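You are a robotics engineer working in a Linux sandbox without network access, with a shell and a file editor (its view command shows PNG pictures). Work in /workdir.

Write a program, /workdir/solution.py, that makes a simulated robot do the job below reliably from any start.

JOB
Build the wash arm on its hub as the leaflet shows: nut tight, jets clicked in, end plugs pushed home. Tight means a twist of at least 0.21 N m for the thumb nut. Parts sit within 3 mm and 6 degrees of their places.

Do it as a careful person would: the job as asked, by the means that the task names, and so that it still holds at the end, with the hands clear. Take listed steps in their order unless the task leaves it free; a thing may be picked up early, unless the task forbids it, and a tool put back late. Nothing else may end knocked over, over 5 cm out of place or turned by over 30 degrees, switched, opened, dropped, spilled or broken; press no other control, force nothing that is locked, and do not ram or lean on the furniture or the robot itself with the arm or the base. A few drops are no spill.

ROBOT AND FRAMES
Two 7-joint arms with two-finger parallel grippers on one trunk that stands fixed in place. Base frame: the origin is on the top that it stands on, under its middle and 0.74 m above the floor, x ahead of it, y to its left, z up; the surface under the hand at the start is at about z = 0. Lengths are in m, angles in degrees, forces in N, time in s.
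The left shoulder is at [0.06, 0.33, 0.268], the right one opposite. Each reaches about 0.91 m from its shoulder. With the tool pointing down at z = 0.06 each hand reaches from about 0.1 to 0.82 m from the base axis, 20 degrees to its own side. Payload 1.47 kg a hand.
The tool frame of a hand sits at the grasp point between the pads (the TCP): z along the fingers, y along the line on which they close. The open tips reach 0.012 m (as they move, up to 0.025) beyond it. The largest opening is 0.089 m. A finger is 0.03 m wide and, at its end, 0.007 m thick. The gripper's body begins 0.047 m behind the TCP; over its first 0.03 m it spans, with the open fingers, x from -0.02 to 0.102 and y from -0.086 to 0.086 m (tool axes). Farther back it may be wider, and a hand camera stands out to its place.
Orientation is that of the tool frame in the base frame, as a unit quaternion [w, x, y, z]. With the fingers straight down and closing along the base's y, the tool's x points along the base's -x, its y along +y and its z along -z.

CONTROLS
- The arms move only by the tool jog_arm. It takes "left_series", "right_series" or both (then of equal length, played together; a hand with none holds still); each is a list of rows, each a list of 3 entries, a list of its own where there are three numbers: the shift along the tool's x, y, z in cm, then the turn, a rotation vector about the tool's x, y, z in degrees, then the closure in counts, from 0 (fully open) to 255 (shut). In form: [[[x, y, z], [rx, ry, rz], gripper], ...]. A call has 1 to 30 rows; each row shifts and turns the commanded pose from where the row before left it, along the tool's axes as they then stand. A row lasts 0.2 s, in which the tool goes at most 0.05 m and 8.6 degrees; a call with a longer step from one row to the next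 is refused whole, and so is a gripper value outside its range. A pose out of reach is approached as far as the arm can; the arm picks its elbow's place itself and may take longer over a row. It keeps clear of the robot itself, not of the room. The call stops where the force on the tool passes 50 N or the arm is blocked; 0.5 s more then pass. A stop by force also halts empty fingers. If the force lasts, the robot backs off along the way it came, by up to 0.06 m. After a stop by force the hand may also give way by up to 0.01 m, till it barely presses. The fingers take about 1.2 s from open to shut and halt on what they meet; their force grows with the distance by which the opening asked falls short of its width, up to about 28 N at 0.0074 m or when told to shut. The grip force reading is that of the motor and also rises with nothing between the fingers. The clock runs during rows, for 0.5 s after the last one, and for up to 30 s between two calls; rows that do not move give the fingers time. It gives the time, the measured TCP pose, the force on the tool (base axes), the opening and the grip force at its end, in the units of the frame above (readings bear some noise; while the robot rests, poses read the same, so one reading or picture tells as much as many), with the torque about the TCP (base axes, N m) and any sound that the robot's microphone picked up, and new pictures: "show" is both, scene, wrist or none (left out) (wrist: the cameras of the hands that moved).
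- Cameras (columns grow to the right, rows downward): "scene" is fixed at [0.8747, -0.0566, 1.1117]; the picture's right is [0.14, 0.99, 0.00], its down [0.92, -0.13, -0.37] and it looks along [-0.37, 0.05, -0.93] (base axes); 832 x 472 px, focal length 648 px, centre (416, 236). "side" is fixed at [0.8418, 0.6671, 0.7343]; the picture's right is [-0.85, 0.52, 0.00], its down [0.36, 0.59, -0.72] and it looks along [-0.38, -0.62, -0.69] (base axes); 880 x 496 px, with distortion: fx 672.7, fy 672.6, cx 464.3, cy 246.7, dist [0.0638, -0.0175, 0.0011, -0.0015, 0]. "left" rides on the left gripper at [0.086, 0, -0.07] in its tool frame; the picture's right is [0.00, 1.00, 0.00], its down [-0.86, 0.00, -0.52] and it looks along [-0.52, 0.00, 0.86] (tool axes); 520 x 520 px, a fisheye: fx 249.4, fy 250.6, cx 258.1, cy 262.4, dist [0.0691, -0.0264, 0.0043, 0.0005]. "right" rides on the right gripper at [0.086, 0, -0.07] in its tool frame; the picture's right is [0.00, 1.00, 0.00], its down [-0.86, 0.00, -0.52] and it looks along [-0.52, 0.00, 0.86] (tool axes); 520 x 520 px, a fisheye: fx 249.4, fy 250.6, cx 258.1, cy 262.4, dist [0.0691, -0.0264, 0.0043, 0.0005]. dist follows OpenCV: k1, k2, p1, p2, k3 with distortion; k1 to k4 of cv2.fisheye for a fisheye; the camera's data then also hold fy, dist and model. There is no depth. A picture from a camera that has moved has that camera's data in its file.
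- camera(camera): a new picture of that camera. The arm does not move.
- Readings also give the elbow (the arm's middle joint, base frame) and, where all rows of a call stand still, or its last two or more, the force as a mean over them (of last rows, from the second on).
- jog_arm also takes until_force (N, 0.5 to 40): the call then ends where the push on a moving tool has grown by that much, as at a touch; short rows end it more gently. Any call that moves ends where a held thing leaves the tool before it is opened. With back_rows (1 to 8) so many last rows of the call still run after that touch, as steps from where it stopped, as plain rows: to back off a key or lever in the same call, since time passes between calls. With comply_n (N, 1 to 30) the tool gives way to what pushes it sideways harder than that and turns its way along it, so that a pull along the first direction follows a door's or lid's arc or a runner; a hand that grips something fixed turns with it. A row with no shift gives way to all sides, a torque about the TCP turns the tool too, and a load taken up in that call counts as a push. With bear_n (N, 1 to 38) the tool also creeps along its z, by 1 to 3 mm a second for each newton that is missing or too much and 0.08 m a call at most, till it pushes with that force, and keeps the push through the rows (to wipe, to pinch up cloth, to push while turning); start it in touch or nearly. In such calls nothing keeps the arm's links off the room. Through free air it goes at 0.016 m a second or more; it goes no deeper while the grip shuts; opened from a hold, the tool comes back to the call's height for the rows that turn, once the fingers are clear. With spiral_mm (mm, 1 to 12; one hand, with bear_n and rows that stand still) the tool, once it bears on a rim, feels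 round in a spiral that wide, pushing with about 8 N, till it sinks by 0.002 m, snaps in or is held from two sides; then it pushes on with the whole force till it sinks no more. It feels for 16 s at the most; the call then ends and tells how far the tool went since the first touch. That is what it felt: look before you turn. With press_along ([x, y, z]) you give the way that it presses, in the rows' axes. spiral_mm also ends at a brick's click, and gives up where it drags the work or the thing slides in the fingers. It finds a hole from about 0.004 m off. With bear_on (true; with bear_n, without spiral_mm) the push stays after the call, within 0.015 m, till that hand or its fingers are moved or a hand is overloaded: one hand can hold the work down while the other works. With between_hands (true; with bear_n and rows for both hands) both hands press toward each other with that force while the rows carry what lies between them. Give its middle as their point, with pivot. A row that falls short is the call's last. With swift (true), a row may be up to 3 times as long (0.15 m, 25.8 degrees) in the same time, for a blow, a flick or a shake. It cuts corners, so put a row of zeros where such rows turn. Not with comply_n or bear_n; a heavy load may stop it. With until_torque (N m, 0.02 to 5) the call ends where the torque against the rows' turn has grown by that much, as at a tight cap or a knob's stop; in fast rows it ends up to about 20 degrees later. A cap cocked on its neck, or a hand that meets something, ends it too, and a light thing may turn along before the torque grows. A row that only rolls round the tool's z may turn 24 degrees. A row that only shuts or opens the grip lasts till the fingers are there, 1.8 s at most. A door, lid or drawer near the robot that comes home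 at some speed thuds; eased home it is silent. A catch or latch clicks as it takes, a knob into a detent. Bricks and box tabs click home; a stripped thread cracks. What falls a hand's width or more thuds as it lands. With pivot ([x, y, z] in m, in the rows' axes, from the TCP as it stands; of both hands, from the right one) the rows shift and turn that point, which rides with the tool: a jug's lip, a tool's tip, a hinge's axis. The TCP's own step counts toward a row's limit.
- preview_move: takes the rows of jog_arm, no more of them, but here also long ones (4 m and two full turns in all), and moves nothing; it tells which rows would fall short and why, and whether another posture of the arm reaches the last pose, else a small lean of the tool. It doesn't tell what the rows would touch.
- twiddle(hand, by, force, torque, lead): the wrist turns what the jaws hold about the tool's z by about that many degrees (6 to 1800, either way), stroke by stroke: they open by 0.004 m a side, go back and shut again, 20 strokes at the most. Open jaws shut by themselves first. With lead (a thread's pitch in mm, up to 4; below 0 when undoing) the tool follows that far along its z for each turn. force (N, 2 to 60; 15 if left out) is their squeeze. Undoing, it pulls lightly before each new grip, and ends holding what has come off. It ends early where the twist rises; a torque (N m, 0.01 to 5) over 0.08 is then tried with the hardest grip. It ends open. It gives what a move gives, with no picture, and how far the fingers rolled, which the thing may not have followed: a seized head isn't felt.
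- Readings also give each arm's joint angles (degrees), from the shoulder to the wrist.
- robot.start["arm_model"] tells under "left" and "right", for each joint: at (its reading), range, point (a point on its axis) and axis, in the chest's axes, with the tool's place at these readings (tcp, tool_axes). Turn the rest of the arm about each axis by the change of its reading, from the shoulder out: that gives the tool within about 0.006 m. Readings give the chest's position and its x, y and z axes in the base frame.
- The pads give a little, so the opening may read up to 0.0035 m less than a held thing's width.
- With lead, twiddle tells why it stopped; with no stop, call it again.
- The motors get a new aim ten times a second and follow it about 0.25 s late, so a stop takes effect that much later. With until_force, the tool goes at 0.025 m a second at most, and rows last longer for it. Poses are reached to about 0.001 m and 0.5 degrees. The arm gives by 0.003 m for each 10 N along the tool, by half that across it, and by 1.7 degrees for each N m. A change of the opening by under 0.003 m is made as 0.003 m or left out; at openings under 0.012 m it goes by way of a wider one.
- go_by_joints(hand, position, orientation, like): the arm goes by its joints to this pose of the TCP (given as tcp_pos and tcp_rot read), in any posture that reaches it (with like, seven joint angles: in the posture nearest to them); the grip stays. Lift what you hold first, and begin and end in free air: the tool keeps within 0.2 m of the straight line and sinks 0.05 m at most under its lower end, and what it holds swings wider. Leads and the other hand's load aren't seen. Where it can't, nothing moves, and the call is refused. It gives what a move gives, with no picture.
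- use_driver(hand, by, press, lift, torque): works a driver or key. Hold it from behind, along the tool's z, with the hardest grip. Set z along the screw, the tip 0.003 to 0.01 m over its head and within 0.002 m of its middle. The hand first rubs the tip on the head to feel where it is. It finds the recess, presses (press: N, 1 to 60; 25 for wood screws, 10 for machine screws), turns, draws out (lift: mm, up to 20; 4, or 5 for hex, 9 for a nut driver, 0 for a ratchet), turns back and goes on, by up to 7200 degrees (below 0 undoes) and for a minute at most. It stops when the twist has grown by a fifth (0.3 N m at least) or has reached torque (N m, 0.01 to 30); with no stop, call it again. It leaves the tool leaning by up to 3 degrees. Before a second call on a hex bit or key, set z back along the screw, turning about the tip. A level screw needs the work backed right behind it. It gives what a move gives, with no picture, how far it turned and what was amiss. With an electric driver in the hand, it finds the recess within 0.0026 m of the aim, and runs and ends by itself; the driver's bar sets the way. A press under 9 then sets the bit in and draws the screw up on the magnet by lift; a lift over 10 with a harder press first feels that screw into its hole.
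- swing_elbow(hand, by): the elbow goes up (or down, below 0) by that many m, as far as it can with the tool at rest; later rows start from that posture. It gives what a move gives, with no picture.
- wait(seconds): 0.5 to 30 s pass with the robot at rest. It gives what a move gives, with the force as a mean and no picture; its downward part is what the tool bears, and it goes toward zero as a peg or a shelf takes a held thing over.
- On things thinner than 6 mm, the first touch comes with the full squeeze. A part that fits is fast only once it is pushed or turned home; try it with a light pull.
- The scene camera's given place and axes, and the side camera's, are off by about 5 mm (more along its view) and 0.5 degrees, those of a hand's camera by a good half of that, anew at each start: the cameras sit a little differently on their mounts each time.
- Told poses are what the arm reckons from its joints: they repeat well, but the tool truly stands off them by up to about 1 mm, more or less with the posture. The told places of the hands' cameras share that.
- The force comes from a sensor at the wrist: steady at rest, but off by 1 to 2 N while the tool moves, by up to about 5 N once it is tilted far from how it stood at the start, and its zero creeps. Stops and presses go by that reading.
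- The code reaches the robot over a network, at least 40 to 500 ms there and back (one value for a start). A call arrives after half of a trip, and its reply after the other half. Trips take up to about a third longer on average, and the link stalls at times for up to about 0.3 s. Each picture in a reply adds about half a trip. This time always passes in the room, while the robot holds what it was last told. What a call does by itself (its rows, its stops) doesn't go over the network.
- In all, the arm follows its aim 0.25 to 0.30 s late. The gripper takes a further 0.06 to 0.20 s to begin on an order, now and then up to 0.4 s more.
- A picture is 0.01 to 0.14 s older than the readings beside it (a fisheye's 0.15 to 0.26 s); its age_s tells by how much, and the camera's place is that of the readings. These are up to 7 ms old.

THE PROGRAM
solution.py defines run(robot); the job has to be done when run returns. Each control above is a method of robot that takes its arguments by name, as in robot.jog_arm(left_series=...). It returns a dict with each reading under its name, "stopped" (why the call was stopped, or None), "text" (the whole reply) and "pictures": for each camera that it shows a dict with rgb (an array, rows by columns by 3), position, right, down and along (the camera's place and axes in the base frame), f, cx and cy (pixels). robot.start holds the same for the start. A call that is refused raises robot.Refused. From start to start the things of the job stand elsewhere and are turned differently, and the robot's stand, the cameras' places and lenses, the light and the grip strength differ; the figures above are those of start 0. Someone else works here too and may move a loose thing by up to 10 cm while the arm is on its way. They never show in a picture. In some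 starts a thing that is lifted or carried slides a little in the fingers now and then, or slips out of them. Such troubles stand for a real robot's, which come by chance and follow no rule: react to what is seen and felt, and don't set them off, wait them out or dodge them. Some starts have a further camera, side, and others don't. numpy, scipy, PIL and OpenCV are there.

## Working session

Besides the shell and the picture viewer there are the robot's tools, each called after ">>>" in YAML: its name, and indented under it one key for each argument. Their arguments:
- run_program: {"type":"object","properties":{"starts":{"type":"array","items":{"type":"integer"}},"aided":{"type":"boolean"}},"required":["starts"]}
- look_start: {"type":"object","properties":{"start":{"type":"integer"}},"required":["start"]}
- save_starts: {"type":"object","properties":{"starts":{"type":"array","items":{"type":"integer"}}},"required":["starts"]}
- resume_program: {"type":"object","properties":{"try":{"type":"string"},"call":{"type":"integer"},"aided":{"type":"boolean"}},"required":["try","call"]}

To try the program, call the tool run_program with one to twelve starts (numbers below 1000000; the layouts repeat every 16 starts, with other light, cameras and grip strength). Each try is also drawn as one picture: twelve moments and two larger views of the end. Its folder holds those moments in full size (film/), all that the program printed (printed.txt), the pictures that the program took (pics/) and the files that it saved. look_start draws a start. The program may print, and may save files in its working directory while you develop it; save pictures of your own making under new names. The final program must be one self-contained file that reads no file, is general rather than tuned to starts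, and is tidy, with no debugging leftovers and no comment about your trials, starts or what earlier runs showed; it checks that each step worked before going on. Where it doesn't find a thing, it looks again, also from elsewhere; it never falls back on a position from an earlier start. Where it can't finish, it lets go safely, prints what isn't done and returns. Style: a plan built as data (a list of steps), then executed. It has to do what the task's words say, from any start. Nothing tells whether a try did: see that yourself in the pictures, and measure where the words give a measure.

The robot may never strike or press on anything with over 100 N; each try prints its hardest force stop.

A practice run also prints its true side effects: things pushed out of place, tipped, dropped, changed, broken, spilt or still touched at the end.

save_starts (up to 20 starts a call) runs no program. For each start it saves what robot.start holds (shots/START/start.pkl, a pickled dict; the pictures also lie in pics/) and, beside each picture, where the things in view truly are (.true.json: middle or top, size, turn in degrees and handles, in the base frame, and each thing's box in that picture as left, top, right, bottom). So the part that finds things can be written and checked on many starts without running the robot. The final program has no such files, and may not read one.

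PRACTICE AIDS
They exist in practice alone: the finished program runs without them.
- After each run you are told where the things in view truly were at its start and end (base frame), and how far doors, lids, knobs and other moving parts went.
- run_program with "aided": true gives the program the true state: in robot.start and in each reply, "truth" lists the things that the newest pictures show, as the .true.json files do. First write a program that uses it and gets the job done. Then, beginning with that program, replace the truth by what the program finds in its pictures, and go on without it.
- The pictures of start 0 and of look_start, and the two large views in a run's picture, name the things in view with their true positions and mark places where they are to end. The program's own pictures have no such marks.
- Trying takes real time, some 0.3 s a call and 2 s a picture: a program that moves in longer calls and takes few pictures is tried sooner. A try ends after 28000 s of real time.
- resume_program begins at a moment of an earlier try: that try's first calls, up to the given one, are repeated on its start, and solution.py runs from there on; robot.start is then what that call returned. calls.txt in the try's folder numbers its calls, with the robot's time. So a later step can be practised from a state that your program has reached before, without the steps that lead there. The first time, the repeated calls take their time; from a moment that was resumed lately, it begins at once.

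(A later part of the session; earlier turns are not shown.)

```bash
cd /workdir; ls; ls src dev; wc -l src/*
```

```text
dev
pics
runs
shots
solution.py
src
start0
tmp
dev:
base0.py
build.sh
cam0.py
data.py
e1.py
e2.py
e3.py
e4.py
e5.py
e6.py
e7.py
ed.py
mont.py
t_arm.py
t_big.py
t_dims.py
t_hub.py
t_jet.py
t_plan.py
t_reach.py
t_search.py
t_survey.py
t_tour.py
unpk.py
x1.py
x2.py
x3.py
x4.py
x5.py
xlib.py

src:
10_geometry.py
20_shapes.py
30_camera.py
40_finding.py
50_kinematics.py
60_hand.py
70_bench.py
75_planning.py
80_looking.py
85_skills.py
90_plan.py
  123 src/10_geometry.py
  146 src/20_shapes.py
  187 src/30_camera.py
  219 src/40_finding.py
   85 src/50_kinematics.py
  149 src/60_hand.py
   87 src/70_bench.py
  355 src/75_planning.py
  255 src/80_looking.py
  228 src/85_skills.py
   62 src/90_plan.py
 1896 total
```

```bash
cd /workdir; cat src/10_geometry.py src/20_shapes.py src/30_camera.py
```

```text
"""Builds the dishwasher wash arm on its hub, in the order of the leaflet.

Poses are 4 x 4 matrices in the base frame. Lengths are in metres and angles in degrees; the
tables of part sizes are in millimetres.
"""
from collections import Counter
from copy import copy
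from dataclasses import dataclass, replace
from functools import lru_cache
from itertools import product

import cv2
import numpy as np
from scipy.spatial.transform import Rotation

MM = 0.001
X, Y, Z = np.eye(3)


# ---------------------------------------------------------------- geometry

def shift(x=0.0, y=0.0, z=0.0):
    return frame(np.eye(3), (x, y, z))


def turn(axis, degrees):
    return frame(Rotation.from_rotvec(np.radians(degrees) * np.asarray(axis)).as_matrix(), (0, 0, 0))


def frame(axes, origin):
    pose = np.eye(4)
    pose[:3, :3], pose[:3, 3] = np.asarray(axes)[:3, :3], origin
    return pose


def flat(place, yaw=0.0):
    return frame(turn(Z, yaw), place)


def moved(pose, offset):
    """The pose shifted along the base axes."""
    return frame(pose, origin(pose) + offset)


def turned(pose, axis, degrees, about=None):
    """The pose turned about a base axis through a point, by default its own origin."""
    about = origin(pose) if about is None else about
    return shift(*about) @ turn(axis, degrees) @ shift(*-about) @ pose


def nudged(pose, twist):
    """The pose after a small shift and a small turn (radians) about its origin."""
    return frame(Rotation.from_rotvec(twist[3:]).as_matrix() @ pose[:3, :3], origin(pose) + twist[:3])


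def twist_between(start, end):
    rotation = Rotation.from_matrix(end[:3, :3] @ start[:3, :3].T).as_rotvec()
    return np.r_[origin(end) - origin(start), rotation]


def between(start, end, step, degrees):
    """Poses on the straight way from start to end, no further apart than the step and the angle."""
    twist, count = twist_between(start, end), int(max(apart(start, end) / (step, degrees))) + 1
    return [nudged(start, twist * (index + 1) / count) for index in range(count)]


def inverse(pose):
    return frame(pose[:3, :3].T, -pose[:3, :3].T @ origin(pose))


def origin(pose):
    return pose[..., :3, 3]


def apply(pose, points):
    return np.asarray(points) @ pose[:3, :3].T + origin(pose)


def length(vectors):
    return np.sqrt(np.einsum("...i,...i", vectors, vectors))


def unit(vectors):
    return vectors / (length(vectors)[..., None] + 1e-12)


def level(vector):
    return np.array([vector[0], vector[1], 0.0])


def heading(vector):
    return np.degrees(np.arctan2(vector[1], vector[0]))


def toward(yaw):
    return turn(Z, yaw)[:3, 0]


def wrap(degrees, period=360.0):
    return (degrees + period / 2) % period - period / 2


def tilt(pose):
    return np.degrees(np.arccos(np.clip(pose[2, 2], -1, 1)))


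def pointed(pose, direction):
    """The pose turned the shortest way until its z axis points in the direction."""
    normal = np.cross(pose[:3, 2], direction)
    return turned(pose, unit(normal), np.degrees(np.arctan2(length(normal), pose[:3, 2] @ direction)))


def apart(first, second):
    """The distance and the angle between two poses."""
    twist = twist_between(first, second)
    return np.array([length(twist[:3]), np.degrees(length(twist[3:]))])


def box_distance(excess):
    """Signed distance to a box, from how far a point exceeds its half sizes."""
    return length(np.maximum(excess, 0)) + np.minimum(excess.max(-1), 0)


# ---------------------------------------------------------------- shapes

class Shape:
    """A solid made of cones about its z axis and of boxes.

    cones: (lower z, lower radius, upper z, upper radius); boxes: (centre, half sizes);
    bore: radius of a hole along z; marks: (x, z, radius) of further circles that show on top.
    """

    def __init__(self, cones=(), boxes=(), bore=0.0, marks=(), spacing=2.0):
        self.cones = np.reshape(cones, (-1, 4)) * MM
        self.boxes = np.reshape(boxes, (-1, 2, 3)) * MM
        self.bore, self.spacing = bore * MM, spacing * MM
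        rims = {(0.0, z, r) for cone in self.cones for z, r in cone.reshape(2, 2)}
        if bore:
            rims |= {(0.0, z, self.bore) for z in (self.cones[:, 0].min(), self.cones[:, 2].max())}
        curves = [self.circle(*rim) for rim in sorted(rims) + list(np.reshape(marks, (-1, 3)) * MM)]
        self.hulls = [np.vstack([self.circle(0, z, r)[0] for z, r in cone.reshape(2, 2)]) for cone in self.cones]
        signs = np.array(list(product((-1, 1), repeat=3)))
        for centre, half in self.boxes:
            self.hulls.append(centre + signs * half)
            curves += [self.line(centre + sign * half, centre + (sign + 2 * axis) * half)
                       for sign in signs for axis in (X, Y, Z) if sign @ axis < 0]
        self.points, self.tangents = (np.vstack(parts) for parts in zip(*curves))
        self.radius = length(self.points).max()

    def circle(self, x, z, radius):
        count = max(12, int(2 * np.pi * radius / self.spacing))
        angle = 2 * np.pi * np.arange(count) / count
        outward = np.c_[np.cos(angle), np.sin(angle), 0 * angle]
        return (x, 0, z) + radius * outward, np.cross(Z, outward)

    def line(self, start, end):
        count = max(2, int(length(end - start) / self.spacing))
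        share = (np.arange(count)[:, None] + 0.5) / count
        return start + share * (end - start), np.tile(unit(end - start), (count, 1))

    def distance(self, points):
        """Signed distance of points, given in the shape's own frame."""
        radial, height = np.hypot(points[..., 0], points[..., 1]), points[..., 2]
        nearest = np.full(radial.shape, np.inf)
        for low, low_radius, high, high_radius in self.cones:
            excess = np.stack([radial - np.interp(height, (low, high), (low_radius, high_radius)),
                               np.maximum(low - height, height - high)], -1)
            nearest = np.minimum(nearest, box_distance(excess))
        for centre, half in self.boxes:
            nearest = np.minimum(nearest, box_distance(np.abs(points - centre) - half))
        return np.maximum(nearest, self.bore - radial) if self.bore else nearest

    def hides(self, points, eye):
        """Which points the shape hides from the eye, all in its own frame."""
        reach = min(4 * self.radius, 0.15)
        steps = 0.5 * MM + reach * np.linspace(0, 1, 28)[:, None, None] ** 2
        return (self.distance(points + steps * unit(eye - points)) < -0.12 * MM).any(0)

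    def edges(self, eye):
        """Points and tangents of the edges and outlines that show from the eye."""
        curves = [(self.points, self.tangents)]
        for low, low_radius, high, high_radius in self.cones:
            slope = (high_radius - low_radius) / (high - low)
            cosine = (low_radius + slope * (eye[2] - low)) / (np.hypot(eye[0], eye[1]) + 1e-9)
            for side in (-1, 1) if abs(cosine) < 1 else ():
                angle = np.arctan2(eye[1], eye[0]) + side * np.arccos(cosine)
                outward = np.array([np.cos(angle), np.sin(angle), 0])
                curves.append(self.line(low * Z + low_radius * outward, high * Z + high_radius * outward))
        points, tangents = (np.vstack(parts) for parts in zip(*curves))
        shown = ~self.hides(points, eye)
        return points[shown], tangents[shown]


JET = Shape(cones=[(-11, 4, -3, 4), (-3, 8, 6, 8), (6, 8, 11, 5.3)], marks=[(0, 11, 2.6)], spacing=1.4)
SHAPES = {
    "hub": Shape(cones=[(0, 74.8, 10.2, 74.7), (12, 24, 30, 17.7), (30, 8, 70.5, 8), (70.5, 8, 72, 6.8),
                        (72, 4, 93, 3.9)], spacing=3),
    "arm": Shape(cones=[(-16, 21, 16, 21)], boxes=[((0, 0, 0), (170, 15, 11))], bore=8.4, spacing=5,
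                 marks=[(side * x, 11, 4) for x in (48, 89, 130) for side in (-1, 1)]),
    "ring": Shape(cones=[(-4.5, 18, 4.5, 18)], bore=8.3),
    "spacer": Shape(cones=[(-4, 15, 4, 15)], bore=4.3),
    "nut": Shape(cones=[(-8.5, 9, -2.5, 9), (-2.5, 16, 8.5, 16)], bore=4),
    "red jet": JET,
    "blue jet": JET,
    "plug": Shape(boxes=[((0, 0, 13.25), (10.5, 14.25, 7.25)), ((0, 0, -7.4), (6.25, 10.75, 13.4))]),
    "board": Shape(boxes=[((0, 0, 9), (115, 85, 9))], spacing=8),
    "rest": Shape(boxes=[((0, 0, 5), (175, 35, 5))], spacing=8),
    "tray": Shape(boxes=[((0, 0, 5), (155, 75, 5))], spacing=8),
    "leaflet": Shape(boxes=[((0, 0, 0), (150, 210, 1))], spacing=10),
    "table": Shape(boxes=[((0, 0, -500), (2000, 2000, 500))], spacing=2000),
    "link": Shape(cones=[(-60, 25, -25, 60), (-25, 60, 25, 60), (25, 60, 60, 25)], spacing=30),
}
# The room to leave round things that are more than what shows: the leaflet's stand, the tray's crockery.
KEEP_OUT = {
    "leaflet": Shape(boxes=[((0, 0, -20), (155, 215, 25))], spacing=20),
    "tray": Shape(boxes=[((0, 0, 18), (160, 80, 18)), ((-65, 0, 85), (95, 80, 85))], spacing=20),
}
JETS = ("red jet", "blue jet")
SMALL_PARTS = JETS + ("spacer", "ring", "plug", "nut")
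JET_STEM = 8 * MM
TOPS = {"board": 18 * MM, "rest": 10 * MM, "hub": 12 * MM}


@dataclass(eq=False)
class Thing:
    kind: str
    pose: np.ndarray
    score: float = 0.0
    shape: Shape = None

    def __post_init__(self):
        self.shape = self.shape or SHAPES[self.kind]

    @property
    def place(self):
        return origin(self.pose)

    def distance(self, points):
        return self.shape.distance(apply(inverse(self.pose), points))

    def hides(self, points, eye):
        into = inverse(self.pose)
        return self.shape.hides(apply(into, points), apply(into, eye))

    def at(self, pose):
        return Thing(self.kind, pose, self.score, self.shape)

    def edges(self, eye):
        points, tangents = self.shape.edges(apply(inverse(self.pose), eye))
        return apply(self.pose, points), tangents @ self.pose[:3, :3].T

    def hulls(self):
        return [apply(self.pose, hull) for hull in self.shape.hulls]

    def points(self):
        return apply(self.pose, self.shape.points)


def clearance(movers, obstacles, enough=0.03):
    """The least gap between two groups of things, as far as it is under what is enough."""
    places = np.reshape([obstacle.place for obstacle in obstacles], (-1, 3))
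    for mover in movers:
        points = mover.points()
        for obstacle, distance in zip(obstacles, mover.distance(places)):
            if distance - obstacle.shape.radius < enough:
                enough = min(enough, obstacle.distance(points).min(), mover.distance(obstacle.points()).min())
    return enough


# ---------------------------------------------------------------- the gripper and its camera

FULL_OPENING = 0.0888
FINGER_HALF_WIDTH = 0.015
NOMINAL_MOUNT = frame(np.array([(0, 1, 0), (-0.8562, 0, -0.5167), (-0.5167, 0, 0.8562)]).T, (0.086, 0, -0.07))

# Edges of an open finger that its own camera sees against the table (tool frame, mm).
FINGER_OUTLINE = [((15, 51.7, 8), (15, 51.7, -4)), ((15, 52.64, -9), (15, 52.74, -25)),
                  ((15, 46.3, 10.05), (15, 50.2, 10.1)), ((10, 44.4, 10.55), (-10, 44.4, 10.5)),
                  ((-14.72, 44.4, 5), (-14.82, 44.4, -19))]


def tip_reach(opening):
    """How far the finger tips stand beyond the TCP."""
    return np.interp(opening / MM, (0, 16, 33, 43, 54, 66, 78, 89), (24.4, 25.2, 24.8, 23.9, 22.3, 19.7, 16.3, 12.2)) * MM


@lru_cache(maxsize=None)
def gripper_shapes(opening_mm):
    """The fingers with their links and the palm, and the rest of the hand with its camera."""
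    def block(lower, upper):
        return np.add(lower, upper) / 2, np.abs(np.subtract(upper, lower)) / 2

    half, tip = opening_mm / 2, tip_reach(opening_mm * MM) / MM
    finger = [((-15, half, tip - 36), (15, half + 7.5, tip)), ((-12, half, tip - 56), (12, half + 22, tip - 34)),
              ((-15, half / 3, -60), (15, half + 42, tip - 50))]
    front = [np.multiply(corners, (1, side, 1)) for corners in finger for side in (-1, 1)]
    front.append(((-22, -52, -77), (22, 52, -47)))
    back = [((-34, -52, -150), (34, 52, -77)), ((-40, -50, -280), (40, 56, -150)), ((-54, -18, -127), (-28, 18, -83)),
            ((30, -10, -125), (90, 10, -85)), ((76, -18, -100), (116, 18, -62))]
    return (Shape(boxes=[block(*corners) for corners in front], spacing=4),
            Shape(boxes=[block(*corners) for corners in back], spacing=12))


def gripper(tool, opening):
    return [Thing("gripper", tool, shape=shape) for shape in gripper_shapes(round(opening / MM))]


def ramp(value, start, end):
    return np.clip((value - start) / (end - start), 0, 1)


def sample(image, pixels):
    """The image's values at a two-dimensional array of pixel positions."""
    pixels = pixels.astype(np.float32)
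    return cv2.remap(image, pixels[..., 0], pixels[..., 1], cv2.INTER_LINEAR)


# Each rule takes how red and how blue a pixel is beside green, how grey it is, and how light.
USUAL_CAST = (0.04, -0.09)
COLOURS = {
    "red jet": lambda red, blue, grey, light: ramp(red + 0.5 * blue, 0.2, 0.5),
    "blue jet": lambda red, blue, grey, light: ramp(blue - 0.4 * red, 0.15, 0.45),
    "board": lambda red, blue, grey, light: ramp(-red, 0.08, 0.25) * ramp(blue, 0.1, 0),
    "plug": lambda red, blue, grey, light: grey * ramp(light, -0.1, -0.6),
    **dict.fromkeys(("spacer", "rest"), lambda red, blue, grey, light: ramp(-blue, 0.35, 0.6) * ramp(red, -0.35, -0.15)),
    "tray": lambda red, blue, grey, light: np.maximum(grey * ramp(light, -0.5, 0), ramp(blue, 0.1, 0.3)),
    **dict.fromkeys(("ring", "leaflet"), lambda red, blue, grey, light: grey * ramp(light, -0.25, 0.15)),
    **dict.fromkeys(("nut", "hub", "arm"), lambda red, blue, grey, light: grey),
}


class View:
    """A picture with the pose and lens of its camera."""

    def __init__(self, picture, pose=None):
        told = frame(np.array([picture["right"], picture["down"], picture["along"]]).T, picture["position"])
        self.pose = told if pose is None else pose
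        self.fisheye = picture.get("model") == "fisheye"
        self.focal = np.array([picture["f"], picture.get("fy", picture["f"])])
        self.centre = np.array([picture["cx"], picture["cy"]])
        self.lens = np.r_[picture.get("dist", ()), np.zeros(5)]
        self.image = cv2.GaussianBlur(np.asarray(picture["rgb"], np.float32) / 255, (0, 0), 0.7)
        self.usable = np.zeros(self.image.shape[:2], np.float32)
        self.usable[3:-3, 3:-3] = 1
        if self.fisheye:
            rows, columns = np.indices(self.usable.shape)
            self.usable *= np.hypot(columns - self.centre[0], rows - self.centre[1]) < 1.06 * self.focal[0]
        self.likenesses = {}

    @property
    def eye(self):
        return origin(self.pose)

    def project(self, points):
        local = apply(inverse(self.pose), points)
        k = self.lens
        if self.fisheye:
            radial = np.hypot(local[..., 0], local[..., 1]) + 1e-12
            angle = np.minimum(np.arctan2(radial, local[..., 2]), 1.6)
            bent = angle * np.polyval((k[3], k[2], k[1], k[0], 1), angle ** 2)
            return local[..., :2] * (bent / radial)[..., None] * self.focal + self.centre
        x, y = np.moveaxis(np.clip(local[..., :2] / np.maximum(local[..., 2:], 1e-6), -1.2, 1.2), -1, 0)
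        square = x * x + y * y
        scale = np.polyval((k[4], k[1], k[0], 1), square)
        bent = np.stack([x * scale + 2 * k[2] * x * y + k[3] * (square + 2 * x * x),
                         y * scale + 2 * k[3] * x * y + k[2] * (square + 2 * y * y)], -1)
        return bent * self.focal + self.centre

    def sees(self, points):
        return sample(self.usable, self.project(np.reshape(points, (1, -1, 3))))[0] > 0.99

    def mask(self, hulls):
        """Leaves out what lies behind convex solids, each given by its corners."""
        covered = np.zeros(self.usable.shape, np.uint8)
        for corners in hulls:
            pixels = self.project((corners[:, None] + corners).reshape(-1, 3) / 2)
            cv2.fillConvexPoly(covered, cv2.convexHull(np.round(pixels).astype(np.int32)), 1)
        self.usable[cv2.dilate(covered, np.ones((5, 5), np.uint8)) > 0] = 0

    def likeness(self, kind):
        """How well each pixel's colour suits a kind of thing, from 0 to 1."""
        if kind not in self.likenesses:
            tones = np.log(self.image + 0.04)
            chroma = tones[..., ::2] - tones[..., 1:2]
            light = tones.max(-1)
            lit, cast = chroma[light > -1.5][::7], np.array(USUAL_CAST)
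            for _ in range(4):
                cast = np.vstack([cast, lit[length(lit - cast) < 0.09]]).mean(0)
            chroma -= cast
            light -= np.percentile(light[self.usable > 0][::7], 70)
            suits = COLOURS[kind](chroma[..., 0], chroma[..., 1], ramp(length(chroma), 0.2, 0.09), light)
            self.likenesses[kind] = suits.astype(np.float32)
        return self.likenesses[kind]

    def tones(self, kind):
        """The picture with its shade brightened, and the likeness to a kind as a fourth layer."""
        return np.dstack([np.sqrt(self.image + 0.03), 0.15 * self.likeness(kind)])

    def normals(self, points, tangents):
        """Pixels of edge points, the edges' normals there, and how little they are foreshortened."""
        pixels = self.project(points)
        along = unit(self.project(points + 0.1 * MM * tangents) - pixels)
        return pixels, along[:, ::-1] * (1, -1), length(np.cross(tangents, unit(points - self.eye)))


def seek_edges(image, pixels, normals, reach):
    """Offset along each normal to the likeliest edge within reach, and its clearness from 0 to 1."""
    offsets = np.arange(-reach - 1, reach + 1.01, 0.5)
    profile = sample(image, pixels[:, None] + offsets[:, None] * normals[:, None])
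    slope = length(profile[:, 2:] - profile[:, :-2])
    before, middle, after = slope[:, :-2], slope[:, 1:-1], slope[:, 2:]
    offsets = offsets[2:-2]
    merit = (middle >= before) * (middle > after) * middle / (middle + 0.06) * np.exp(-(offsets / reach) ** 2)
    best = (np.arange(len(pixels)), merit.argmax(1))
    before, middle, after = before[best], middle[best], after[best]
    fraction = np.clip((after - before) / (2 * (2 * middle - before - after) + 1e-9), -0.5, 0.5)
    return offsets[best[1]] + 0.5 * fraction, (merit[best] > 0) * middle ** 2 / (middle ** 2 + 0.025 ** 2)


def solve_twist(slopes, offsets, weights, drift, slack, tolerance):
    """The twist that best explains the offsets, outliers aside, held to the start within slack."""
    twist, stiffness = np.zeros(6), 1 / np.square(slack)
    for _ in range(4):
        trust = weights / (1 + ((offsets - slopes @ twist) / tolerance) ** 2) ** 2
        twist = np.linalg.solve(slopes.T @ (trust[:, None] * slopes) + np.diag(stiffness),
                                slopes.T @ (trust * offsets) - stiffness * drift)
    return twist


def calibrate_mount(pictures):
    """The camera's true pose in the tool frame, from the open fingers, and how well they fit."""
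    ends = np.array([np.multiply(edge, (1, side, 1)) for edge in FINGER_OUTLINE for side in (-1, 1)]) * MM
    points = np.vstack([np.linspace(start, end, 8) for start, end in ends])
    tangents = np.repeat(unit(ends[:, 1] - ends[:, 0]), 8, axis=0)
    views = [View(picture, NOMINAL_MOUNT) for picture in pictures]
    lens = views[0]
    image = np.median([view.image for view in views], axis=0).astype(np.float32)
    finger = ramp(image.max(-1), 0.32, 0.16).astype(np.float32)
    gradient = np.dstack(np.gradient(cv2.GaussianBlur(finger, (0, 0), 1.5))[::-1])
    normals = lens.normals(points, tangents)[1]
    trials = np.mgrid[-10:10.1, -10:10.1, -16:16.1:2].reshape(3, -1).T * MM @ NOMINAL_MOUNT[:3, :3].T
    contrast = np.abs((sample(gradient, lens.project(points - trials[:, None])) * normals).sum(-1))
    mount = moved(NOMINAL_MOUNT, trials[contrast.mean(1).argmax()])
    for reach in (4, 3, 2, 2):
        lens.pose = mount
        pixels, normals, _ = lens.normals(points, tangents)
        offsets, weights = seek_edges(image, pixels, normals, reach)
        slopes = []
        for step in 1e-5 * np.eye(6):
            lens.pose = nudged(mount, step)
            slopes.append(((lens.project(points) - pixels) * normals).sum(-1) / 1e-5)
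        mount = nudged(mount, solve_twist(np.transpose(slopes), offsets, 2 * weights, twist_between(NOMINAL_MOUNT, mount),
                                          [4 * MM] * 3 + [0.003] * 3, reach / 2))
    return mount, np.mean(weights * (np.abs(offsets) < 0.8))
```

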